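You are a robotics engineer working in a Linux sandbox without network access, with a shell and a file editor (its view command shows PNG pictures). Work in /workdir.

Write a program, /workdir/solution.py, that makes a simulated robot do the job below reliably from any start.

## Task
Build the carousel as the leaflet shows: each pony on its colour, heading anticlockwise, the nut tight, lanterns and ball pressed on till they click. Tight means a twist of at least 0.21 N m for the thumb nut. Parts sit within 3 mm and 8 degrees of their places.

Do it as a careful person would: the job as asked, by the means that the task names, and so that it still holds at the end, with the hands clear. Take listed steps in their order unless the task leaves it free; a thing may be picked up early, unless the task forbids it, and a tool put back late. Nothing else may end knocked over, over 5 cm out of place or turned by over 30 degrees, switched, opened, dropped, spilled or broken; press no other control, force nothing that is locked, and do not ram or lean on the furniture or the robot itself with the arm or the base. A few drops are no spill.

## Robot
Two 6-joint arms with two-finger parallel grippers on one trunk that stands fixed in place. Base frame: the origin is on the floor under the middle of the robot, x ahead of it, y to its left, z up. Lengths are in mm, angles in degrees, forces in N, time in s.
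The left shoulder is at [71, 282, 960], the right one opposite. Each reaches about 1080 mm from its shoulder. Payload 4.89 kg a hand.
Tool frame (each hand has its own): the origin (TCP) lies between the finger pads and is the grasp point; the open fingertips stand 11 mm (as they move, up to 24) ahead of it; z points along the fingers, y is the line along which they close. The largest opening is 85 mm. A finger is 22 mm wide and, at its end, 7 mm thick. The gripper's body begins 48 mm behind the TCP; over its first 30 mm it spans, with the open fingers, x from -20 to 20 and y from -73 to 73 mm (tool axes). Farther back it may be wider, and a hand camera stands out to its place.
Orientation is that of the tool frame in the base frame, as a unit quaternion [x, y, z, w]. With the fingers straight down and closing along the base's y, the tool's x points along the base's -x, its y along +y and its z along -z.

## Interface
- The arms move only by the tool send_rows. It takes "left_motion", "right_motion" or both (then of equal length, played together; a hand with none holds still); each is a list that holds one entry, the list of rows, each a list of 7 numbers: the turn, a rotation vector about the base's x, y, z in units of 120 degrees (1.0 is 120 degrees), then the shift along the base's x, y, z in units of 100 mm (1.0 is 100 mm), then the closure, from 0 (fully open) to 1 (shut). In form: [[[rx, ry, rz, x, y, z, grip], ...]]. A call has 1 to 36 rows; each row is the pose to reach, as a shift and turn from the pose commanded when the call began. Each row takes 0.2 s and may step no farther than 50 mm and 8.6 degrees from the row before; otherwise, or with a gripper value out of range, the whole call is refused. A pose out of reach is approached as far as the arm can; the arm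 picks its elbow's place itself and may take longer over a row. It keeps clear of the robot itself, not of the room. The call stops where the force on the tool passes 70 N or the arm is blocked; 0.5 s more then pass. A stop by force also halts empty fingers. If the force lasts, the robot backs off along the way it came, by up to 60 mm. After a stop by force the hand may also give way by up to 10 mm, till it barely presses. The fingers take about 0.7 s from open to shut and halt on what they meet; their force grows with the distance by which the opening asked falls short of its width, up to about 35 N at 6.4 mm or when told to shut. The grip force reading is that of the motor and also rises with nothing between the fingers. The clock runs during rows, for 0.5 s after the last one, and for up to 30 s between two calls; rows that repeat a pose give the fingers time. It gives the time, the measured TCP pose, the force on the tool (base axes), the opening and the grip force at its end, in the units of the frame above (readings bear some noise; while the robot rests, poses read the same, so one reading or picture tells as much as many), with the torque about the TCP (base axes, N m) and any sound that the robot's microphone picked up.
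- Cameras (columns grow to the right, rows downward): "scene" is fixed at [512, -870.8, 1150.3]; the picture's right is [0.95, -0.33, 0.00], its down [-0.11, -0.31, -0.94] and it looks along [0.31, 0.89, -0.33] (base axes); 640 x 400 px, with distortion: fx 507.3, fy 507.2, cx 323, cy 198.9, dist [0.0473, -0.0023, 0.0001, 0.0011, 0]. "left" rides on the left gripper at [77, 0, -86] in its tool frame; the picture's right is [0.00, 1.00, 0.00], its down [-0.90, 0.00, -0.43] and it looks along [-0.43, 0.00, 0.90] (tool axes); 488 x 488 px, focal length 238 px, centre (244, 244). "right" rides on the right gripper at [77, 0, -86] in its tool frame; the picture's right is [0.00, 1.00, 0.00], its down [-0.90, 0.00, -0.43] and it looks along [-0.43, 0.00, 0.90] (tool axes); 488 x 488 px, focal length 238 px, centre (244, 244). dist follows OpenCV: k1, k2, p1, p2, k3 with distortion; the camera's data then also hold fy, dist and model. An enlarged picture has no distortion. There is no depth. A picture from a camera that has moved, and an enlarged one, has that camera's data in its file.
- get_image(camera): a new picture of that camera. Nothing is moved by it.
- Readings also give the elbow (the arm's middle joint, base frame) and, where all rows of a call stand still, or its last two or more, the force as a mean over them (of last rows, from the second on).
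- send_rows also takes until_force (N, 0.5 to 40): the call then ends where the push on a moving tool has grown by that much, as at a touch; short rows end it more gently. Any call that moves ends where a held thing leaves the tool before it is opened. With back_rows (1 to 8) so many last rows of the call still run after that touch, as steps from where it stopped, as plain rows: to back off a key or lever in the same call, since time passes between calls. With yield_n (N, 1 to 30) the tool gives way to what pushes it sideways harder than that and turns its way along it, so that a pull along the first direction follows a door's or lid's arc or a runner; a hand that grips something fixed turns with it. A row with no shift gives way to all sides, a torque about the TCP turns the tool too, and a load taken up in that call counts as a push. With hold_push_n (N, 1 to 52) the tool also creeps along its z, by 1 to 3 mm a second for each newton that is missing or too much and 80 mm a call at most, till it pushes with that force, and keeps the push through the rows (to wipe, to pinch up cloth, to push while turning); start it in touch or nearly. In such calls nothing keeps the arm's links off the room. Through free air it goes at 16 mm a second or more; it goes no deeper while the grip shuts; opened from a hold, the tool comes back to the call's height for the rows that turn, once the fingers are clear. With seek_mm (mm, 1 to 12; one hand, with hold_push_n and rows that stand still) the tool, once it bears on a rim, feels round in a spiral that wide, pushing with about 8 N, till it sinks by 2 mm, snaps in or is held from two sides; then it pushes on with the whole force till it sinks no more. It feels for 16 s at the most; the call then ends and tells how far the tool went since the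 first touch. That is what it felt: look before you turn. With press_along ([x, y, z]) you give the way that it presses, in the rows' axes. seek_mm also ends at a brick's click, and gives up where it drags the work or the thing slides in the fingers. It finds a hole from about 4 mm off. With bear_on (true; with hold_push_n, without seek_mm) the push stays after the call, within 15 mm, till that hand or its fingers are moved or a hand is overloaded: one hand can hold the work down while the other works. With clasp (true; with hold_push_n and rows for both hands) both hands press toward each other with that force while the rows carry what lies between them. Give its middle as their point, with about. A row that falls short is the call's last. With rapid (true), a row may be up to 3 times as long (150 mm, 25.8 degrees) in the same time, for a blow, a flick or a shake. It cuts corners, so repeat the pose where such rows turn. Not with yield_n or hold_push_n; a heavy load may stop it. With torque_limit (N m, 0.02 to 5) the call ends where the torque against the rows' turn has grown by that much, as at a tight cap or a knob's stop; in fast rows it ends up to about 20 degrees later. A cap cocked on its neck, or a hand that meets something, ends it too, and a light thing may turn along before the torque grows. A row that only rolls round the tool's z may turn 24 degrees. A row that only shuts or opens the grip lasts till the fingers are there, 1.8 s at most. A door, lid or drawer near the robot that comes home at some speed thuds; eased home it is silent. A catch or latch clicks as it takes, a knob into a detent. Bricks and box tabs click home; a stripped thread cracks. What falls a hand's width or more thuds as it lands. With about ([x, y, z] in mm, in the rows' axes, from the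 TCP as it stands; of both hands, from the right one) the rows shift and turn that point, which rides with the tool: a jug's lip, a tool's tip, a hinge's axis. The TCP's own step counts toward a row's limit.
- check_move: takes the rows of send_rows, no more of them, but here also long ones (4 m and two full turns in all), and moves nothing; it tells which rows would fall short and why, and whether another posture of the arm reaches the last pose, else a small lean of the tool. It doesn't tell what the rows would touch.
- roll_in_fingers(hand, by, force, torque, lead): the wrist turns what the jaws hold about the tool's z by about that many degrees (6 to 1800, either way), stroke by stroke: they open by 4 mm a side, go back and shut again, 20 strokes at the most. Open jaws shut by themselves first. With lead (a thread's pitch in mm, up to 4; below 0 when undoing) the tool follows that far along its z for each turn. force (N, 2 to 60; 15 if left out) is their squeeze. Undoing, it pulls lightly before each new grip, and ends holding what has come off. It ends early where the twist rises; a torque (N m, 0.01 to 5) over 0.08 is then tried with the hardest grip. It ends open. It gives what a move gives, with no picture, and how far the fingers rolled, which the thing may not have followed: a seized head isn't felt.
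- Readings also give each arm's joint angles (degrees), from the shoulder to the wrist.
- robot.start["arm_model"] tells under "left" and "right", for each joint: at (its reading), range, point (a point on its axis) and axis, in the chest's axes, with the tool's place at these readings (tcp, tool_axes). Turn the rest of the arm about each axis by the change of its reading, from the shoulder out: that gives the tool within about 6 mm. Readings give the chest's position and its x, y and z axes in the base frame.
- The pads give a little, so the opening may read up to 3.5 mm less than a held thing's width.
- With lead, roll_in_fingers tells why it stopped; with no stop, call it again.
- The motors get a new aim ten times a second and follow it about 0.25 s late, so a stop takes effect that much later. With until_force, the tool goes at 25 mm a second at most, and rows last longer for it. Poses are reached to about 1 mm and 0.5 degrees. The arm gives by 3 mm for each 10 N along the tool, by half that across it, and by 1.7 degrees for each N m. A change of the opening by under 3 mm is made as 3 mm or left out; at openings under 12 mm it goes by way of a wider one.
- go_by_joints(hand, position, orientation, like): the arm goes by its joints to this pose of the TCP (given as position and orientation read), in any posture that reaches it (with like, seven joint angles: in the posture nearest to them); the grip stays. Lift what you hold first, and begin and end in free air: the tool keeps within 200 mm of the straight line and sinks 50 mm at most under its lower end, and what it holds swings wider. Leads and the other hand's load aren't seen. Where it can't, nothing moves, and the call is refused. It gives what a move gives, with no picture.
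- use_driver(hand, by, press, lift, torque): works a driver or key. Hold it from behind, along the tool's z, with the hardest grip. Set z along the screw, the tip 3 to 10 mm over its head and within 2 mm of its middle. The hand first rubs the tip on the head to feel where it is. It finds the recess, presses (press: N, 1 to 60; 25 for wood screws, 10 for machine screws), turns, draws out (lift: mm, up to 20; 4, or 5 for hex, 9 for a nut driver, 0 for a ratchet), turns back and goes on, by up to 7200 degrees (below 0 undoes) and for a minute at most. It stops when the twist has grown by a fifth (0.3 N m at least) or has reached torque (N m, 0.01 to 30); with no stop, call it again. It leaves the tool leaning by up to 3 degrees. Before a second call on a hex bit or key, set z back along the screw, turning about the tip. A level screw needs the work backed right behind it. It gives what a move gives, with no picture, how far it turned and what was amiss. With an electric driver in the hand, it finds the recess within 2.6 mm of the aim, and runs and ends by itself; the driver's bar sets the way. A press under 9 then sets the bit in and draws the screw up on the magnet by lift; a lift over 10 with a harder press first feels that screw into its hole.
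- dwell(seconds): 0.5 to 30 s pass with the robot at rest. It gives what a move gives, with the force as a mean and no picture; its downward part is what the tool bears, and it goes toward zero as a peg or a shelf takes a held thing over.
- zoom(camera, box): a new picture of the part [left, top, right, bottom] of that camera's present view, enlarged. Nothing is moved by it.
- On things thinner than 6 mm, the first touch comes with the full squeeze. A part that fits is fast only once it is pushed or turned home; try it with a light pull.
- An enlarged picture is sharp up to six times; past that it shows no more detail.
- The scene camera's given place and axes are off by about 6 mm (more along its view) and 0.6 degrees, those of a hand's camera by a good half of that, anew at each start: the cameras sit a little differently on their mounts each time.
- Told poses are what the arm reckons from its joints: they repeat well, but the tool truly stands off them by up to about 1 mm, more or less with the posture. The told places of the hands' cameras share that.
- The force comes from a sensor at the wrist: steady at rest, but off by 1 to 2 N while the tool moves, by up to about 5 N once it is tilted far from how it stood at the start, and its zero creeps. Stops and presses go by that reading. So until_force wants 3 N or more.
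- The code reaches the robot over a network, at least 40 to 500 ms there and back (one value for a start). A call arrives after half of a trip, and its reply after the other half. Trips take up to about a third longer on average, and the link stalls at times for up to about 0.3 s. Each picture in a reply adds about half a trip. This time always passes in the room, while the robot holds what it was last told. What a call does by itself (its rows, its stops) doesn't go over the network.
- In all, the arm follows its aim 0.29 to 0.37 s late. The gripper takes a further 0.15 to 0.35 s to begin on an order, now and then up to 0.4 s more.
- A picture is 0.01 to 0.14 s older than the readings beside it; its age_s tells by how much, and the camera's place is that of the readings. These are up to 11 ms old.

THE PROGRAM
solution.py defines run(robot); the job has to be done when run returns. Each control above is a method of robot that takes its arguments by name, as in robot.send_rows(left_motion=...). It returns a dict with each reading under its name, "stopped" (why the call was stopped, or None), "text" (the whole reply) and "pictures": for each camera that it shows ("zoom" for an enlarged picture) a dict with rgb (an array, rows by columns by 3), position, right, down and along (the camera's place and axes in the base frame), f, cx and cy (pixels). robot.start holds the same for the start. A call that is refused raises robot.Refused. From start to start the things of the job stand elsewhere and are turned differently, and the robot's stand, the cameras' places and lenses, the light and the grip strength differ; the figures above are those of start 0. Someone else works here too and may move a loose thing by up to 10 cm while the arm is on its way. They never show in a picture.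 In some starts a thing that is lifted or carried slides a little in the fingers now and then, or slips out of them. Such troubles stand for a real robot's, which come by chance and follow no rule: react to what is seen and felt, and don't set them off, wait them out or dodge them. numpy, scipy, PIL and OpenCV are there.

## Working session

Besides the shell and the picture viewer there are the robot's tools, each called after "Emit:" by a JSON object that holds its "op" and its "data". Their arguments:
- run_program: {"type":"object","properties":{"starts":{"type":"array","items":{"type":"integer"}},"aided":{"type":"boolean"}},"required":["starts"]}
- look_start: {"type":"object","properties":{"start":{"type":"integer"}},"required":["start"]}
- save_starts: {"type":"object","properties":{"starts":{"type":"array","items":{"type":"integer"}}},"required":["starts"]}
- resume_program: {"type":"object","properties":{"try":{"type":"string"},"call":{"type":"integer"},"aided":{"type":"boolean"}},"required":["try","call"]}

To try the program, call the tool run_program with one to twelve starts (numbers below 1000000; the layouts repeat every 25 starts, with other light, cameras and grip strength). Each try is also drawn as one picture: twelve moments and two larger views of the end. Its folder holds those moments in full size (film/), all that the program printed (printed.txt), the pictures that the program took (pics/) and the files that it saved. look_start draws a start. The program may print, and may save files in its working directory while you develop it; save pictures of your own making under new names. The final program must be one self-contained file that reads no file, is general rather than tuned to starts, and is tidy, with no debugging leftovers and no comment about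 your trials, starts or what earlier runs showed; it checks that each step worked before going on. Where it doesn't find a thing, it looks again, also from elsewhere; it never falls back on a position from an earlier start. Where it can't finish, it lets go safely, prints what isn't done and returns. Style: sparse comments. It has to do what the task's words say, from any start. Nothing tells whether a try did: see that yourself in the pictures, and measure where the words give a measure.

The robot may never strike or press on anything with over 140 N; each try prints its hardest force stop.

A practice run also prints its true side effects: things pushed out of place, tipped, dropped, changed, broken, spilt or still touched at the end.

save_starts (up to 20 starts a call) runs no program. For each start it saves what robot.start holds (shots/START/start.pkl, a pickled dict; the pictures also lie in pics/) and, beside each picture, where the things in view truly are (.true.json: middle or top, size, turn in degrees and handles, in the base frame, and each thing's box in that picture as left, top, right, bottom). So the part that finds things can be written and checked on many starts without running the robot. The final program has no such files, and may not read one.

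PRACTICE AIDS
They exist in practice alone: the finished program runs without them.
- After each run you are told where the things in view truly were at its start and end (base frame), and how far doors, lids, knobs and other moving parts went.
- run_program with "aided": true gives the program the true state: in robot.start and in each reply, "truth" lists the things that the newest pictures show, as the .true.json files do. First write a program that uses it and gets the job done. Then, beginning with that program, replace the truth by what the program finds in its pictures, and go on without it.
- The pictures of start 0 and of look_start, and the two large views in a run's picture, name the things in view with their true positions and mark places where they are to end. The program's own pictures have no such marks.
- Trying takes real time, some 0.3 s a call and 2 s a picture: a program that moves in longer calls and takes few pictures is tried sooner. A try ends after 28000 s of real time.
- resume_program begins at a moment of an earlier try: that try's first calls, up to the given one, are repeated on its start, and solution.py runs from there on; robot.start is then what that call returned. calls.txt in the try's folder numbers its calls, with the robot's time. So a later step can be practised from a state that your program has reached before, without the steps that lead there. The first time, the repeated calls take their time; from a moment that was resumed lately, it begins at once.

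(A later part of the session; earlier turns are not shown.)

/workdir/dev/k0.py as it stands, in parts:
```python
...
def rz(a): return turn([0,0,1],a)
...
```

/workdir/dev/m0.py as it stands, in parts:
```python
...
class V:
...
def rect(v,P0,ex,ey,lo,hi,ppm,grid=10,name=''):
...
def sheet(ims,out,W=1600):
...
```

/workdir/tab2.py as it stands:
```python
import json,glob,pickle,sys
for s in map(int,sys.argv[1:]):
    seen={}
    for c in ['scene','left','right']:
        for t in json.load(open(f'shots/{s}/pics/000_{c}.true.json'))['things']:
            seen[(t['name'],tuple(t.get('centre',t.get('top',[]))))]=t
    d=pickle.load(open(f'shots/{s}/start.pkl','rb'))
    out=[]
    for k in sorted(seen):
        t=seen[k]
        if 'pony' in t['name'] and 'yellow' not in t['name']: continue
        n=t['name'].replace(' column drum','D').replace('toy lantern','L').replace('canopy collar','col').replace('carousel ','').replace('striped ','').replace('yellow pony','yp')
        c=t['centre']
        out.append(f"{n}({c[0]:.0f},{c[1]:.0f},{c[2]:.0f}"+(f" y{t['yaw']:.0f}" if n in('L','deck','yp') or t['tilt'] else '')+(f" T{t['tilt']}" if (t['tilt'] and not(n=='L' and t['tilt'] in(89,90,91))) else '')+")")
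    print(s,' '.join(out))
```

Emit:
{"op": "run_program", "data": {"starts": [100,104,106,109], "aided": true}}

```text
start 100: the program ran to its end; ended at 61 s after 52 calls; force stops 0; side effects: none; picture: runs/010_start100/film.png
truly, at the start (base frame, mm): carousel deck middle [860.0, -10.0, 861.0], turned -90.0 degrees; pink pony middle [880.0, 280.0, 803.0], turned -90.0 degrees; blue pony middle [945.0, 375.0, 803.0], turned -90.0 degrees; yellow pony middle [880.0, 185.0, 803.0], turned -90.0 degrees; green pony middle [945.0, 185.0, 803.0], turned -90.0 degrees; orange pony middle [880.0, 375.0, 803.0], turned -90.0 degrees; purple pony middle [945.0, 280.0, 803.0], turned -90.0 degrees; teal column drum middle [980.0, -151.0, 765.0], turned 165.0 degrees; white column drum middle [666.0, 50.0, 754.0], turned 53.0 degrees; purple column drum middle [804.0, -171.0, 765.0], turned -178.0 degrees; orange column drum middle [740.0, -152.0, 765.0], turned 26.0 degrees; striped canopy middle [942.0, -350.0, 774.0], turned -4.0 degrees; canopy collar middle [746.0, -275.0, 756.0], turned -123.0 degrees; toy lantern middle [764.0, 446.0, 748.0], turned -141.0 degrees; toy lantern middle [914.0, 266.0, 759.0], turned 177.0 degrees; toy lantern middle [796.0, 144.0, 759.0], turned -169.0 degrees
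truly, at the end (base frame, mm): carousel deck middle [860.0, -10.0, 861.0], turned -90.0 degrees; pink pony middle [880.0, 280.0, 803.0], turned -90.0 degrees; blue pony middle [945.0, 375.0, 803.0], turned -90.0 degrees; yellow pony middle [880.0, 185.0, 803.0], turned -90.0 degrees; green pony middle [945.0, 185.0, 803.0], turned -90.0 degrees; orange pony middle [880.0, 375.0, 803.0], turned -90.0 degrees; purple pony middle [945.0, 280.0, 803.0], turned -90.0 degrees; teal column drum middle [980.0, -151.0, 765.0], turned 165.0 degrees; white column drum middle [666.0, 50.0, 754.0], turned 53.0 degrees; purple column drum middle [804.0, -171.0, 765.0], turned -178.0 degrees; orange column drum middle [740.0, -152.0, 765.0], turned 26.0 degrees; striped canopy middle [942.0, -350.0, 774.0], turned -4.0 degrees; canopy collar middle [746.0, -275.0, 756.0], turned -123.0 degrees; toy lantern middle [764.0, 446.0, 748.0], turned -141.0 degrees; toy lantern middle [914.0, 266.0, 759.0], turned 177.0 degrees; toy lantern middle [796.0, 144.0, 759.0], turned -169.0 degrees

start 104: the program ran to its end; ended at 80 s after 52 calls; force stops 0; side effects: none; picture: runs/010_start104/film.png
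truly, at the start (base frame, mm): carousel deck middle [860.0, -10.0, 861.0], turned -90.0 degrees; pink pony middle [880.0, 280.0, 803.0], turned -90.0 degrees; blue pony middle [945.0, 375.0, 803.0], turned -90.0 degrees; yellow pony middle [880.0, 185.0, 803.0], turned -90.0 degrees; green pony middle [945.0, 185.0, 803.0], turned -90.0 degrees; orange pony middle [880.0, 375.0, 803.0], turned -90.0 degrees; purple pony middle [945.0, 280.0, 803.0], turned -90.0 degrees; teal column drum middle [656.0, 39.0, 757.0], turned 92.0 degrees; white column drum middle [662.0, -70.0, 754.0], turned -117.0 degrees; purple column drum middle [894.0, -159.0, 765.0], turned -49.0 degrees; orange column drum middle [706.0, -135.0, 765.0], turned 61.0 degrees; striped canopy middle [849.0, -400.0, 774.0], turned 87.0 degrees; canopy collar middle [684.0, -260.0, 752.0], turned 90.0 degrees; toy lantern middle [757.0, 221.0, 759.0], turned 22.0 degrees; toy lantern middle [823.0, 342.0, 759.0], turned 55.0 degrees; toy lantern middle [818.0, 148.0, 759.0], turned -5.0 degrees
truly, at the end (base frame, mm): carousel deck middle [860.0, -10.0, 861.0], turned -90.0 degrees; pink pony middle [880.0, 280.0, 803.0], turned -90.0 degrees; blue pony middle [945.0, 375.0, 803.0], turned -90.0 degrees; yellow pony middle [880.0, 185.0, 803.0], turned -90.0 degrees; green pony middle [945.0, 185.0, 803.0], turned -90.0 degrees; orange pony middle [880.0, 375.0, 803.0], turned -90.0 degrees; purple pony middle [945.0, 280.0, 803.0], turned -90.0 degrees; teal column drum middle [656.0, 39.0, 757.0], turned 92.0 degrees; white column drum middle [662.0, -70.0, 754.0], turned -117.0 degrees; purple column drum middle [894.0, -159.0, 765.0], turned -49.0 degrees; orange column drum middle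 [706.0, -135.0, 765.0], turned 61.0 degrees; striped canopy middle [849.0, -400.0, 774.0], turned 87.0 degrees; canopy collar middle [684.0, -260.0, 752.0], turned 90.0 degrees; toy lantern middle [757.0, 221.0, 759.0], turned 22.0 degrees; toy lantern middle [823.0, 342.0, 759.0], turned 55.0 degrees; toy lantern middle [818.0, 148.0, 759.0], turned -5.0 degrees

start 106: the program ran to its end; ended at 71 s after 52 calls; force stops 0; side effects: none; picture: runs/010_start106/film.png
truly, at the start (base frame, mm): carousel deck middle [810.0, -60.0, 861.0], turned -90.0 degrees; pink pony middle [830.0, 230.0, 803.0], turned -90.0 degrees; blue pony middle [895.0, 325.0, 803.0], turned -90.0 degrees; yellow pony middle [830.0, 135.0, 803.0], turned -90.0 degrees; green pony middle [895.0, 135.0, 803.0], turned -90.0 degrees; orange pony middle [830.0, 325.0, 803.0], turned -90.0 degrees; purple pony middle [895.0, 230.0, 803.0], turned -90.0 degrees; teal column drum middle [628.0, -188.0, 761.0], turned 61.0 degrees; white column drum middle [624.0, -90.0, 760.0], turned 52.0 degrees; purple column drum middle [952.0, -203.0, 761.0], turned -74.0 degrees; orange column drum middle [626.0, 30.0, 760.0], turned 166.0 degrees; striped canopy middle [883.0, -454.0, 774.0], turned -110.0 degrees; canopy collar middle [701.0, -301.0, 756.0], turned 127.0 degrees; toy lantern middle [679.0, 396.0, 748.0], turned 85.0 degrees; toy lantern middle [786.0, 285.0, 759.0], turned 173.0 degrees; toy lantern middle [776.0, 139.0, 759.0], turned -66.0 degrees
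truly, at the end (base frame, mm): carousel deck middle [810.0, -60.0, 861.0], turned -90.0 degrees; pink pony middle [830.0, 230.0, 803.0], turned -90.0 degrees; blue pony middle [895.0, 325.0, 803.0], turned -90.0 degrees; yellow pony middle [830.0, 135.0, 803.0], turned -90.0 degrees; green pony middle [895.0, 135.0, 803.0], turned -90.0 degrees; orange pony middle [830.0, 325.0, 803.0], turned -90.0 degrees; purple pony middle [895.0, 230.0, 803.0], turned -90.0 degrees; teal column drum middle [628.0, -188.0, 761.0], turned 61.0 degrees; white column drum middle [624.0, -90.0, 760.0], turned 52.0 degrees; purple column drum middle [952.0, -203.0, 761.0], turned -74.0 degrees; orange column drum middle [626.0, 30.0, 760.0], turned 166.0 degrees; striped canopy middle [883.0, -454.0, 774.0], turned -110.0 degrees; canopy collar middle [701.0, -301.0, 756.0], turned 127.0 degrees; toy lantern middle [679.0, 396.0, 748.0], turned 85.0 degrees; toy lantern middle [786.0, 285.0, 759.0], turned 173.0 degrees; toy lantern middle [776.0, 139.0, 759.0], turned -66.0 degrees

start 109: the program ran to its end; ended at 65 s after 47 calls; force stops 0; side effects: none; picture: runs/010_start109/film.png
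truly, at the start (base frame, mm): carousel deck middle [766.0, -25.0, 861.0], turned -44.0 degrees; pink pony middle [571.0, 190.0, 803.0], turned -44.0 degrees; blue pony middle [548.0, 303.0, 803.0], turned -44.0 degrees; yellow pony middle [640.0, 124.0, 803.0], turned -44.0 degrees; green pony middle [685.0, 171.0, 803.0], turned -44.0 degrees; orange pony middle [503.0, 256.0, 803.0], turned -44.0 degrees; purple pony middle [616.0, 237.0, 803.0], turned -44.0 degrees; teal column drum middle [809.0, -223.0, 765.0], turned 47.0 degrees; white column drum middle [667.0, -151.0, 765.0], turned -176.0 degrees; purple column drum middle [943.0, -76.0, 765.0], turned -44.0 degrees; orange column drum middle [742.0, -259.0, 760.0], turned -30.0 degrees; striped canopy middle [1048.0, -287.0, 774.0], turned -134.0 degrees; canopy collar middle [862.0, -363.0, 752.0], turned -43.0 degrees; toy lantern middle [491.0, 62.0, 759.0], turned 40.0 degrees; toy lantern middle [427.0, 216.0, 759.0], turned 45.0 degrees; toy lantern middle [581.0, 70.0, 768.0], turned -44.0 degrees
truly, at the end (base frame, mm): carousel deck middle [766.0, -25.0, 861.0], turned -44.0 degrees; pink pony middle [571.0, 190.0, 803.0], turned -44.0 degrees; blue pony middle [548.0, 303.0, 803.0], turned -44.0 degrees; yellow pony middle [640.0, 124.0, 803.0], turned -44.0 degrees; green pony middle [685.0, 171.0, 803.0], turned -44.0 degrees; orange pony middle [503.0, 256.0, 803.0], turned -44.0 degrees; purple pony middle [616.0, 237.0, 803.0], turned -44.0 degrees; teal column drum middle [809.0, -223.0, 765.0], turned 47.0 degrees; white column drum middle [667.0, -151.0, 765.0], turned -176.0 degrees; purple column drum middle [943.0, -76.0, 765.0], turned -44.0 degrees; orange column drum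 middle [742.0, -259.0, 760.0], turned -30.0 degrees; striped canopy middle [1048.0, -287.0, 774.0], turned -134.0 degrees; canopy collar middle [862.0, -363.0, 752.0], turned -43.0 degrees; toy lantern middle [491.0, 62.0, 759.0], turned 40.0 degrees; toy lantern middle [427.0, 216.0, 759.0], turned 45.0 degrees; toy lantern middle [581.0, 70.0, 768.0], turned -44.0 degrees
far -20 330
```

```bash
cd /workdir; ls -la --time-style=full-iso runs/01*/data.pkl; df -h /workdir | tail -1
```

```text
-rw-r--r-- 1 agent agent 24298940 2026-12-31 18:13:41.311991872 +0000 runs/010_start100/data.pkl
-rw-r--r-- 1 agent agent 24298940 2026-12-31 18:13:53.643992323 +0000 runs/010_start104/data.pkl
-rw-r--r-- 1 agent agent 24298940 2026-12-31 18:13:48.143992122 +0000 runs/010_start106/data.pkl
-rw-r--r-- 1 agent agent 21440839 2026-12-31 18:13:45.963992042 +0000 runs/010_start109/data.pkl
/dev/vda        252G  1.7G   80G   3% /
```

```bash
cd /workdir
cat > /tmp/a.py <<'E'
import pickle,numpy as np
from PIL import Image
D=pickle.load(open('runs/010_start104/data.pkl','rb'))
M=Image.new('RGB',(1800,1200))
for k,(h,c,w) in enumerate(D['wide']):
    M.paste(Image.fromarray(c['rgb'][::-1,::-1]).resize((600,600),Image.LANCZOS),((k%3)*600,(k//3)*600)); print(c['f'],c['cx'],c['cy'])
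M.save('/tmp/m1.png')
E
python3 /tmp/a.py
```

```text
475.2 488.0 488.0
475.2 488.0 488.0
475.2 488.0 488.0
475.2 488.0 488.0
475.2 488.0 488.0
475.2 488.0 488.0
```

View /tmp/m1.png

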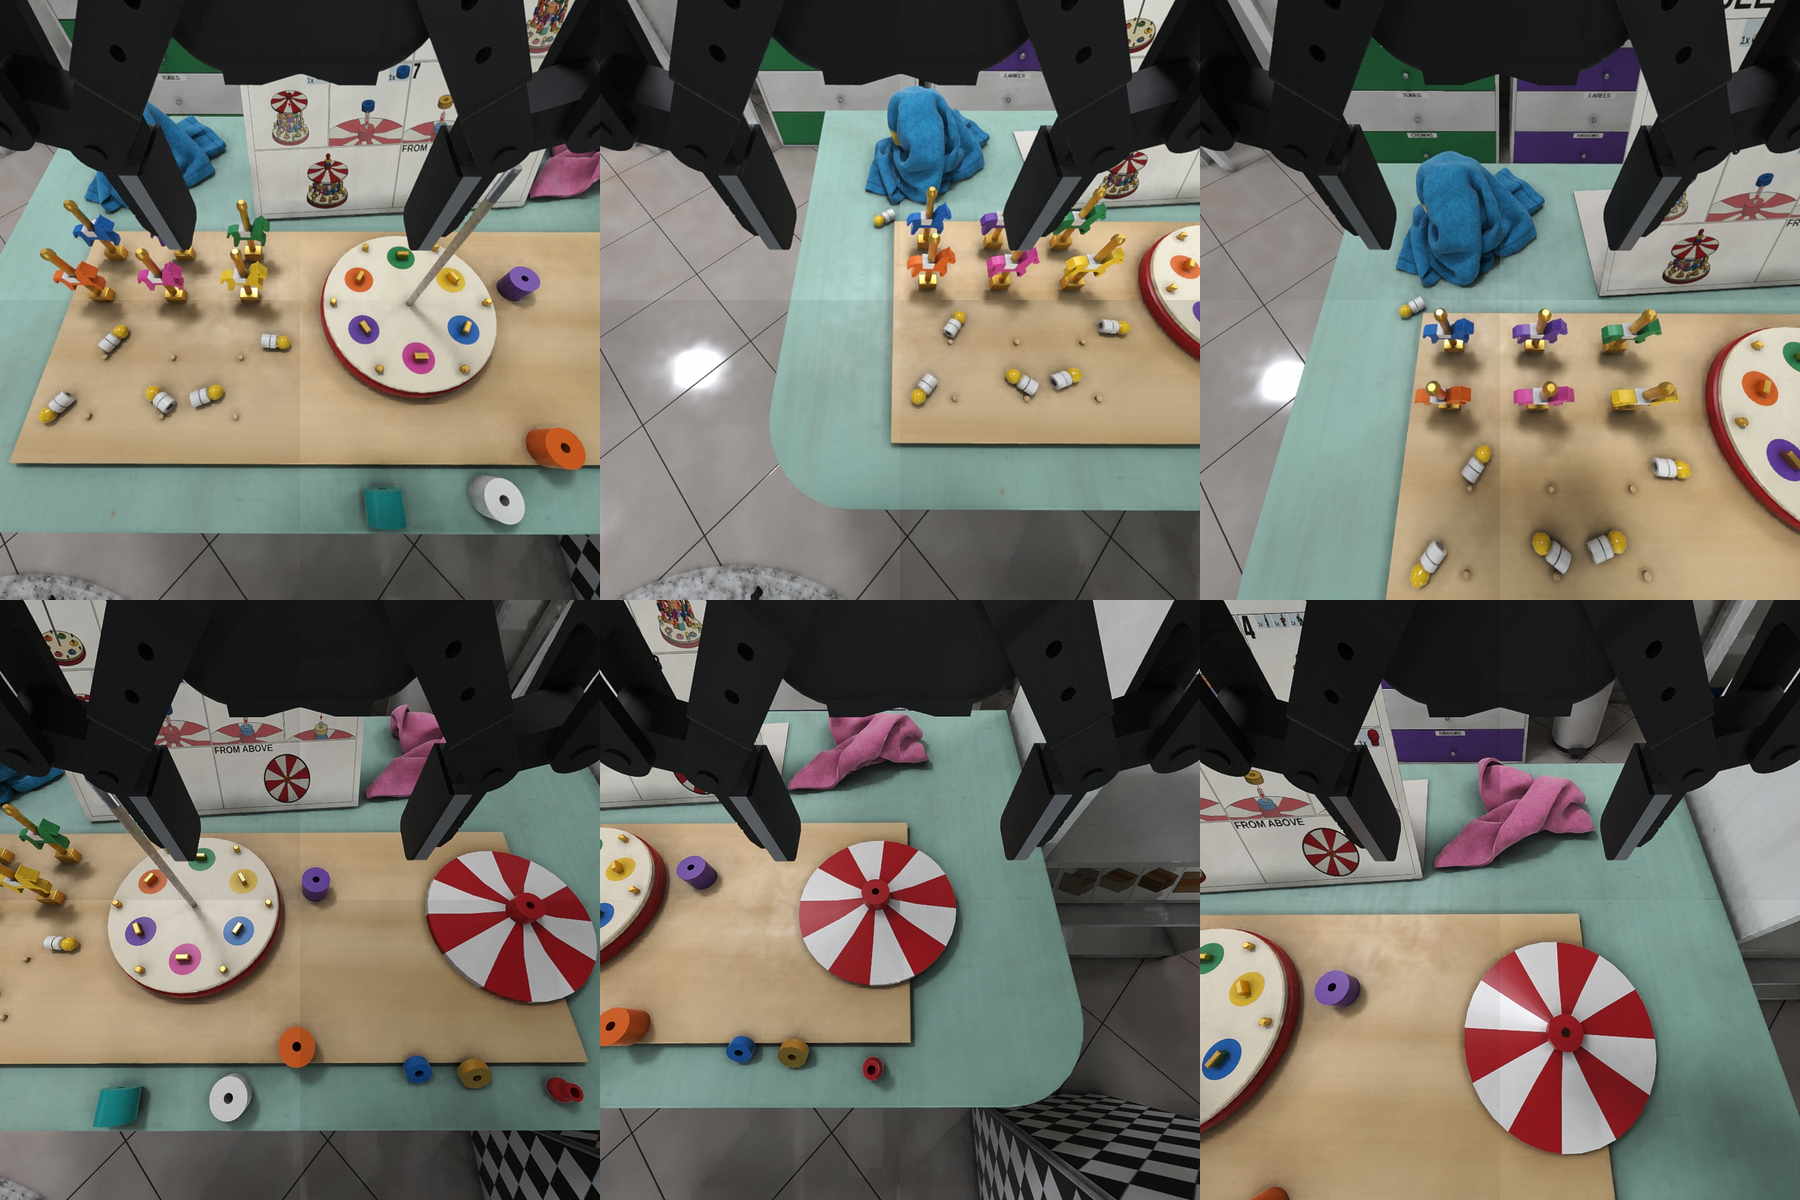

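Emit:
{"op": "run_program", "data": {"starts": [105,107,110,113,116,119,122,124], "aided": true}}

```text
start 105: the program ran to its end; ended at 79 s after 52 calls; force stops 0; side effects: none; picture: runs/011_start105/film.png
truly, at the start (base frame, mm): carousel deck middle [810.0, -60.0, 861.0], turned -90.0 degrees; pink pony middle [830.0, 230.0, 803.0], turned -90.0 degrees; blue pony middle [895.0, 325.0, 803.0], turned -90.0 degrees; yellow pony middle [830.0, 135.0, 803.0], turned -90.0 degrees; green pony middle [895.0, 135.0, 803.0], turned -90.0 degrees; orange pony middle [830.0, 325.0, 803.0], turned -90.0 degrees; purple pony middle [895.0, 230.0, 803.0], turned -90.0 degrees; teal column drum middle [609.0, 26.0, 754.0], turned 54.0 degrees; white column drum middle [652.0, -116.0, 765.0], turned 178.0 degrees; purple column drum middle [655.0, -172.0, 765.0], turned 67.0 degrees; orange column drum middle [679.0, 83.0, 765.0], turned -39.0 degrees; striped canopy middle [874.0, -431.0, 774.0], turned 49.0 degrees; canopy collar middle [703.0, -375.0, 756.0], turned 174.0 degrees; toy lantern middle [902.0, 380.0, 753.0], turned 55.0 degrees; toy lantern middle [761.0, 390.0, 748.0], turned 68.0 degrees; toy lantern middle [757.0, 106.0, 759.0], turned -44.0 degrees
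truly, at the end (base frame, mm): carousel deck middle [810.0, -60.0, 861.0], turned -90.0 degrees; pink pony middle [830.0, 230.0, 803.0], turned -90.0 degrees; blue pony middle [895.0, 325.0, 803.0], turned -90.0 degrees; yellow pony middle [830.0, 135.0, 803.0], turned -90.0 degrees; green pony middle [895.0, 135.0, 803.0], turned -90.0 degrees; orange pony middle [830.0, 325.0, 803.0], turned -90.0 degrees; purple pony middle [895.0, 230.0, 803.0], turned -90.0 degrees; teal column drum middle [609.0, 26.0, 754.0], turned 54.0 degrees; white column drum middle [652.0, -116.0, 765.0], turned 178.0 degrees; purple column drum middle [655.0, -172.0, 765.0], turned 67.0 degrees; orange column drum middle [679.0, 83.0, 765.0], turned -39.0 degrees; striped canopy middle [874.0, -431.0, 774.0], turned 49.0 degrees; canopy collar middle [703.0, -375.0, 756.0], turned 174.0 degrees; toy lantern middle [902.0, 380.0, 753.0], turned 55.0 degrees; toy lantern middle [761.0, 390.0, 748.0], turned 68.0 degrees; toy lantern middle [757.0, 106.0, 759.0], turned -44.0 degrees

start 107: the program ran to its end; ended at 56 s after 52 calls; force stops 0; side effects: none; picture: runs/011_start107/film.png
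truly, at the start (base frame, mm): carousel deck middle [818.0, 137.0, 861.0], turned -90.0 degrees; pink pony middle [836.0, 427.0, 803.0], turned -90.0 degrees; blue pony middle [901.0, 522.0, 803.0], turned -90.0 degrees; yellow pony middle [837.0, 332.0, 803.0], turned -90.0 degrees; green pony middle [902.0, 332.0, 803.0], turned -90.0 degrees; orange pony middle [836.0, 522.0, 803.0], turned -90.0 degrees; purple pony middle [901.0, 427.0, 803.0], turned -90.0 degrees; teal column drum middle [612.0, 10.0, 757.0], turned -89.0 degrees; white column drum middle [652.0, 237.0, 765.0], turned 24.0 degrees; purple column drum middle [904.0, -25.0, 765.0], turned -90.0 degrees; orange column drum middle [714.0, -27.0, 765.0], turned 109.0 degrees; striped canopy middle [843.0, -249.0, 774.0], turned 168.0 degrees; canopy collar middle [684.0, -109.0, 756.0], turned -90.0 degrees; toy lantern middle [608.0, 360.0, 748.0], turned 23.0 degrees; toy lantern middle [941.0, 384.0, 759.0], turned 133.0 degrees; toy lantern middle [779.0, 297.0, 759.0], turned -38.0 degrees
truly, at the end (base frame, mm): carousel deck middle [818.0, 137.0, 861.0], turned -90.0 degrees; pink pony middle [836.0, 427.0, 803.0], turned -90.0 degrees; blue pony middle [901.0, 522.0, 803.0], turned -90.0 degrees; yellow pony middle [837.0, 332.0, 803.0], turned -90.0 degrees; green pony middle [902.0, 332.0, 803.0], turned -90.0 degrees; orange pony middle [836.0, 522.0, 803.0], turned -90.0 degrees; purple pony middle [901.0, 427.0, 803.0], turned -90.0 degrees; teal column drum middle [612.0, 10.0, 757.0], turned -89.0 degrees; white column drum middle [652.0, 237.0, 765.0], turned 24.0 degrees; purple column drum middle [904.0, -25.0, 765.0], turned -90.0 degrees; orange column drum middle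 [714.0, -27.0, 765.0], turned 109.0 degrees; striped canopy middle [843.0, -249.0, 774.0], turned 168.0 degrees; canopy collar middle [684.0, -109.0, 756.0], turned -90.0 degrees; toy lantern middle [608.0, 360.0, 748.0], turned 23.0 degrees; toy lantern middle [941.0, 384.0, 759.0], turned 133.0 degrees; toy lantern middle [779.0, 297.0, 759.0], turned -38.0 degrees

start 110: the program ran to its end; ended at 56 s after 52 calls; force stops 0; side effects: none; picture: runs/011_start110/film.png
truly, at the start (base frame, mm): carousel deck middle [810.0, 40.0, 861.0], turned -90.0 degrees; pink pony middle [830.0, 330.0, 803.0], turned -90.0 degrees; blue pony middle [895.0, 425.0, 803.0], turned -90.0 degrees; yellow pony middle [830.0, 235.0, 803.0], turned -90.0 degrees; green pony middle [895.0, 235.0, 803.0], turned -90.0 degrees; orange pony middle [830.0, 425.0, 803.0], turned -90.0 degrees; purple pony middle [895.0, 330.0, 803.0], turned -90.0 degrees; teal column drum middle [643.0, -17.0, 765.0], turned 30.0 degrees; white column drum middle [600.0, -78.0, 754.0], turned -61.0 degrees; purple column drum middle [898.0, -103.0, 765.0], turned -23.0 degrees; orange column drum middle [809.0, -108.0, 765.0], turned 21.0 degrees; striped canopy middle [861.0, -326.0, 774.0], turned -131.0 degrees; canopy collar middle [623.0, -293.0, 745.0], turned 30.0 degrees; toy lantern middle [814.0, 486.0, 748.0], turned -33.0 degrees; toy lantern middle [961.0, 368.0, 748.0], turned -3.0 degrees; toy lantern middle [788.0, 240.0, 759.0], turned 146.0 degrees
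truly, at the end (base frame, mm): carousel deck middle [810.0, 40.0, 861.0], turned -90.0 degrees; pink pony middle [830.0, 330.0, 803.0], turned -90.0 degrees; blue pony middle [895.0, 425.0, 803.0], turned -90.0 degrees; yellow pony middle [830.0, 235.0, 803.0], turned -90.0 degrees; green pony middle [895.0, 235.0, 803.0], turned -90.0 degrees; orange pony middle [830.0, 425.0, 803.0], turned -90.0 degrees; purple pony middle [895.0, 330.0, 803.0], turned -90.0 degrees; teal column drum middle [643.0, -17.0, 765.0], turned 30.0 degrees; white column drum middle [600.0, -78.0, 754.0], turned -61.0 degrees; purple column drum middle [898.0, -103.0, 765.0], turned -23.0 degrees; orange column drum middle [809.0, -108.0, 765.0], turned 21.0 degrees; striped canopy middle [861.0, -326.0, 774.0], turned -131.0 degrees; canopy collar middle [623.0, -293.0, 745.0], turned 30.0 degrees; toy lantern middle [814.0, 486.0, 748.0], turned -33.0 degrees; toy lantern middle [961.0, 368.0, 748.0], turned -3.0 degrees; toy lantern middle [788.0, 240.0, 759.0], turned 146.0 degrees

start 113: the program ran to its end; ended at 61 s after 52 calls; force stops 0; side effects: none; picture: runs/011_start113/film.png
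truly, at the start (base frame, mm): carousel deck middle [810.0, -60.0, 861.0], turned -90.0 degrees; pink pony middle [830.0, 230.0, 803.0], turned -90.0 degrees; blue pony middle [895.0, 325.0, 803.0], turned -90.0 degrees; yellow pony middle [830.0, 135.0, 803.0], turned -90.0 degrees; green pony middle [895.0, 135.0, 803.0], turned -90.0 degrees; orange pony middle [830.0, 325.0, 803.0], turned -90.0 degrees; purple pony middle [895.0, 230.0, 803.0], turned -90.0 degrees; teal column drum middle [824.0, -222.0, 765.0], turned -90.0 degrees; white column drum middle [619.0, -118.0, 754.0], turned -113.0 degrees; purple column drum middle [896.0, -222.0, 765.0], turned -90.0 degrees; orange column drum middle [617.0, -201.0, 754.0], turned 149.0 degrees; striped canopy middle [857.0, -407.0, 774.0], turned -14.0 degrees; canopy collar middle [644.0, -336.0, 756.0], turned 53.0 degrees; toy lantern middle [790.0, 153.0, 759.0], turned 16.0 degrees; toy lantern middle [862.0, 311.0, 759.0], turned -88.0 degrees; toy lantern middle [761.0, 102.0, 759.0], turned -65.0 degrees
truly, at the end (base frame, mm): carousel deck middle [810.0, -60.0, 861.0], turned -90.0 degrees; pink pony middle [830.0, 230.0, 803.0], turned -90.0 degrees; blue pony middle [895.0, 325.0, 803.0], turned -90.0 degrees; yellow pony middle [830.0, 135.0, 803.0], turned -90.0 degrees; green pony middle [895.0, 135.0, 803.0], turned -90.0 degrees; orange pony middle [830.0, 325.0, 803.0], turned -90.0 degrees; purple pony middle [895.0, 230.0, 803.0], turned -90.0 degrees; teal column drum middle [824.0, -222.0, 765.0], turned -90.0 degrees; white column drum middle [619.0, -118.0, 754.0], turned -113.0 degrees; purple column drum middle [896.0, -222.0, 765.0], turned -90.0 degrees; orange column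 drum middle [617.0, -201.0, 754.0], turned 149.0 degrees; striped canopy middle [857.0, -407.0, 774.0], turned -14.0 degrees; canopy collar middle [644.0, -336.0, 756.0], turned 53.0 degrees; toy lantern middle [790.0, 153.0, 759.0], turned 16.0 degrees; toy lantern middle [862.0, 311.0, 759.0], turned -88.0 degrees; toy lantern middle [761.0, 102.0, 759.0], turned -65.0 degrees

start 116: the program ran to its end; ended at 63 s after 52 calls; force stops 0; side effects: none; picture: runs/011_start116/film.png
truly, at the start (base frame, mm): carousel deck middle [810.0, -60.0, 861.0], turned -90.0 degrees; pink pony middle [830.0, 230.0, 803.0], turned -90.0 degrees; blue pony middle [895.0, 325.0, 803.0], turned -90.0 degrees; yellow pony middle [830.0, 135.0, 803.0], turned -90.0 degrees; green pony middle [895.0, 135.0, 803.0], turned -90.0 degrees; orange pony middle [830.0, 325.0, 803.0], turned -90.0 degrees; purple pony middle [895.0, 230.0, 803.0], turned -90.0 degrees; teal column drum middle [780.0, -226.0, 765.0], turned 2.0 degrees; white column drum middle [626.0, -123.0, 760.0], turned -48.0 degrees; purple column drum middle [954.0, -90.0, 760.0], turned 175.0 degrees; orange column drum middle [630.0, -208.0, 761.0], turned 74.0 degrees; striped canopy middle [899.0, -444.0, 774.0], turned -45.0 degrees; canopy collar middle [728.0, -398.0, 756.0], turned 13.0 degrees; toy lantern middle [777.0, 407.0, 748.0], turned 35.0 degrees; toy lantern middle [861.0, 179.0, 759.0], turned 88.0 degrees; toy lantern middle [733.0, 116.0, 759.0], turned -5.0 degrees
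truly, at the end (base frame, mm): carousel deck middle [810.0, -60.0, 861.0], turned -90.0 degrees; pink pony middle [830.0, 230.0, 803.0], turned -90.0 degrees; blue pony middle [895.0, 325.0, 803.0], turned -90.0 degrees; yellow pony middle [830.0, 135.0, 803.0], turned -90.0 degrees; green pony middle [895.0, 135.0, 803.0], turned -90.0 degrees; orange pony middle [830.0, 325.0, 803.0], turned -90.0 degrees; purple pony middle [895.0, 230.0, 803.0], turned -90.0 degrees; teal column drum middle [780.0, -226.0, 765.0], turned 2.0 degrees; white column drum middle [626.0, -123.0, 760.0], turned -48.0 degrees; purple column drum middle [954.0, -90.0, 760.0], turned 175.0 degrees; orange column drum middle [630.0, -208.0, 761.0], turned 74.0 degrees; striped canopy middle [899.0, -444.0, 774.0], turned -45.0 degrees; canopy collar middle [728.0, -398.0, 756.0], turned 13.0 degrees; toy lantern middle [777.0, 407.0, 748.0], turned 35.0 degrees; toy lantern middle [861.0, 179.0, 759.0], turned 88.0 degrees; toy lantern middle [733.0, 116.0, 759.0], turned -5.0 degrees

start 119: the program ran to its end; ended at 55 s after 52 calls; force stops 0; side effects: none; picture: runs/011_start119/film.png
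truly, at the start (base frame, mm): carousel deck middle [875.0, -14.0, 861.0], turned -89.0 degrees; pink pony middle [890.0, 276.0, 803.0], turned -89.0 degrees; blue pony middle [954.0, 372.0, 803.0], turned -89.0 degrees; yellow pony middle [892.0, 181.0, 803.0], turned -89.0 degrees; green pony middle [957.0, 183.0, 803.0], turned -89.0 degrees; orange pony middle [889.0, 371.0, 803.0], turned -89.0 degrees; purple pony middle [955.0, 278.0, 803.0], turned -89.0 degrees; teal column drum middle [892.0, -176.0, 765.0], turned -89.0 degrees; white column drum middle [655.0, -4.0, 754.0], turned 150.0 degrees; purple column drum middle [794.0, -155.0, 765.0], turned -87.0 degrees; orange column drum middle [733.0, -22.0, 765.0], turned 171.0 degrees; striped canopy middle [883.0, -357.0, 774.0], turned 6.0 degrees; canopy collar middle [744.0, -261.0, 756.0], turned -89.0 degrees; toy lantern middle [848.0, 415.0, 759.0], turned 116.0 degrees; toy lantern middle [779.0, 285.0, 759.0], turned -129.0 degrees; toy lantern middle [819.0, 164.0, 759.0], turned -142.0 degrees
truly, at the end (base frame, mm): carousel deck middle [875.0, -14.0, 861.0], turned -89.0 degrees; pink pony middle [890.0, 276.0, 803.0], turned -89.0 degrees; blue pony middle [954.0, 372.0, 803.0], turned -89.0 degrees; yellow pony middle [892.0, 181.0, 803.0], turned -89.0 degrees; green pony middle [957.0, 183.0, 803.0], turned -89.0 degrees; orange pony middle [889.0, 371.0, 803.0], turned -89.0 degrees; purple pony middle [955.0, 278.0, 803.0], turned -89.0 degrees; teal column drum middle [892.0, -176.0, 765.0], turned -89.0 degrees; white column drum middle [655.0, -4.0, 754.0], turned 150.0 degrees; purple column drum middle [794.0, -155.0, 765.0], turned -87.0 degrees; orange column drum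 middle [733.0, -22.0, 765.0], turned 171.0 degrees; striped canopy middle [883.0, -357.0, 774.0], turned 6.0 degrees; canopy collar middle [744.0, -261.0, 756.0], turned -89.0 degrees; toy lantern middle [848.0, 415.0, 759.0], turned 116.0 degrees; toy lantern middle [779.0, 285.0, 759.0], turned -129.0 degrees; toy lantern middle [819.0, 164.0, 759.0], turned -142.0 degrees

start 122: the program ran to its end; ended at 82 s after 52 calls; force stops 0; side effects: none; picture: runs/011_start122/film.png
truly, at the start (base frame, mm): carousel deck middle [860.0, -10.0, 861.0], turned -90.0 degrees; pink pony middle [880.0, 280.0, 803.0], turned -90.0 degrees; blue pony middle [945.0, 375.0, 803.0], turned -90.0 degrees; yellow pony middle [880.0, 185.0, 803.0], turned -90.0 degrees; green pony middle [945.0, 185.0, 803.0], turned -90.0 degrees; orange pony middle [880.0, 375.0, 803.0], turned -90.0 degrees; purple pony middle [945.0, 280.0, 803.0], turned -90.0 degrees; teal column drum middle [906.0, -153.0, 765.0], turned -97.0 degrees; white column drum middle [803.0, -174.0, 765.0], turned -107.0 degrees; purple column drum middle [673.0, -37.0, 759.0], turned 50.0 degrees; orange column drum middle [674.0, 90.0, 760.0], turned -82.0 degrees; striped canopy middle [880.0, -330.0, 774.0], turned -90.0 degrees; canopy collar middle [725.0, -255.0, 756.0], turned -90.0 degrees; toy lantern middle [976.0, 246.0, 759.0], turned 5.0 degrees; toy lantern middle [987.0, 449.0, 748.0], turned -127.0 degrees; toy lantern middle [813.0, 179.0, 759.0], turned -82.0 degrees
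truly, at the end (base frame, mm): carousel deck middle [860.0, -10.0, 861.0], turned -90.0 degrees; pink pony middle [880.0, 280.0, 803.0], turned -90.0 degrees; blue pony middle [945.0, 375.0, 803.0], turned -90.0 degrees; yellow pony middle [880.0, 185.0, 803.0], turned -90.0 degrees; green pony middle [945.0, 185.0, 803.0], turned -90.0 degrees; orange pony middle [880.0, 375.0, 803.0], turned -90.0 degrees; purple pony middle [945.0, 280.0, 803.0], turned -90.0 degrees; teal column drum middle [906.0, -153.0, 765.0], turned -97.0 degrees; white column drum middle [803.0, -174.0, 765.0], turned -107.0 degrees; purple column drum middle [673.0, -37.0, 759.0], turned 50.0 degrees; orange column drum middle [674.0, 90.0, 760.0], turned -82.0 degrees; striped canopy middle [880.0, -330.0, 774.0], turned -90.0 degrees; canopy collar middle [725.0, -255.0, 756.0], turned -90.0 degrees; toy lantern middle [976.0, 246.0, 759.0], turned 5.0 degrees; toy lantern middle [987.0, 449.0, 748.0], turned -127.0 degrees; toy lantern middle [813.0, 179.0, 759.0], turned -82.0 degrees

start 124: the program ran to its end; ended at 64 s after 52 calls; force stops 0; side effects: none; picture: runs/011_start124/film.png
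truly, at the start (base frame, mm): carousel deck middle [810.0, -10.0, 861.0], turned -90.0 degrees; pink pony middle [830.0, 280.0, 803.0], turned -90.0 degrees; blue pony middle [895.0, 375.0, 803.0], turned -90.0 degrees; yellow pony middle [830.0, 185.0, 803.0], turned -90.0 degrees; green pony middle [895.0, 185.0, 803.0], turned -90.0 degrees; orange pony middle [830.0, 375.0, 803.0], turned -90.0 degrees; purple pony middle [895.0, 280.0, 803.0], turned -90.0 degrees; teal column drum middle [622.0, -160.0, 754.0], turned 15.0 degrees; white column drum middle [652.0, 92.0, 765.0], turned -142.0 degrees; purple column drum middle [625.0, -91.0, 760.0], turned 94.0 degrees; orange column drum middle [953.0, -138.0, 760.0], turned 94.0 degrees; striped canopy middle [823.0, -389.0, 774.0], turned -104.0 degrees; canopy collar middle [634.0, -357.0, 752.0], turned -79.0 degrees; toy lantern middle [721.0, 323.0, 759.0], turned 26.0 degrees; toy lantern middle [669.0, 449.0, 748.0], turned 45.0 degrees; toy lantern middle [782.0, 133.0, 759.0], turned -9.0 degrees
truly, at the end (base frame, mm): carousel deck middle [744.0, -23.0, 861.0], turned -90.0 degrees; pink pony middle [830.0, 280.0, 803.0], turned -90.0 degrees; blue pony middle [895.0, 375.0, 803.0], turned -90.0 degrees; yellow pony middle [830.0, 185.0, 803.0], turned -90.0 degrees; green pony middle [895.0, 185.0, 803.0], turned -90.0 degrees; orange pony middle [830.0, 375.0, 803.0], turned -90.0 degrees; purple pony middle [895.0, 280.0, 803.0], turned -90.0 degrees; teal column drum middle [622.0, -160.0, 754.0], turned 15.0 degrees; white column drum middle [652.0, 92.0, 765.0], turned -142.0 degrees; purple column drum middle [625.0, -91.0, 760.0], turned 94.0 degrees; orange column drum middle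 [953.0, -138.0, 760.0], turned 94.0 degrees; striped canopy middle [823.0, -389.0, 774.0], turned -104.0 degrees; canopy collar middle [634.0, -357.0, 752.0], turned -79.0 degrees; toy lantern middle [723.0, 324.0, 759.0], turned 18.0 degrees; toy lantern middle [669.0, 449.0, 748.0], turned 45.0 degrees; toy lantern middle [784.0, 133.0, 759.0], turned -5.0 degrees
```

```bash
cd /workdir; cat > /tmp/a.py <<'E'
import sys,glob; sys.path.insert(0,'dev')
from m0 import *
import m0
m0.K={'left':np.zeros(6),'right':np.zeros(6)}
fs=sorted(glob.glob('runs/01[01]*/data.pkl'))
M=Image.new('RGB',(1840,4*410))
ims=[]
for k,f in enumerate(fs):
    D=pickle.load(open(f,'rb')); t=[t for t in D['truth'] if 'deck' in t['name']][0]; R=rz(t['yaw']+90); c=np.array([*t['centre'][:2],751.])
    W=[V(h,x) for h,x,w in D['wide']]
    vl=[v for v in W if v.h=='left'][-1]; vr=[v for v in W if v.h=='right'][1]
    a=rect(vl,c,R@[0,-1,0],R@[1,0,0],(-520,-230),(-90,180),1,100,f[5:17]); b=rect(vr,c,R@[0,-1,0],R@[1,0,0],(130,-250),(490,-60),1,100)
    ims.append(a); ims.append(b)
sheet(ims[::2],'/tmp/m1.png',1720); sheet(ims[1::2],'/tmp/m2.png',1440)
E
python3 /tmp/a.py
```

```text
(no output)
```

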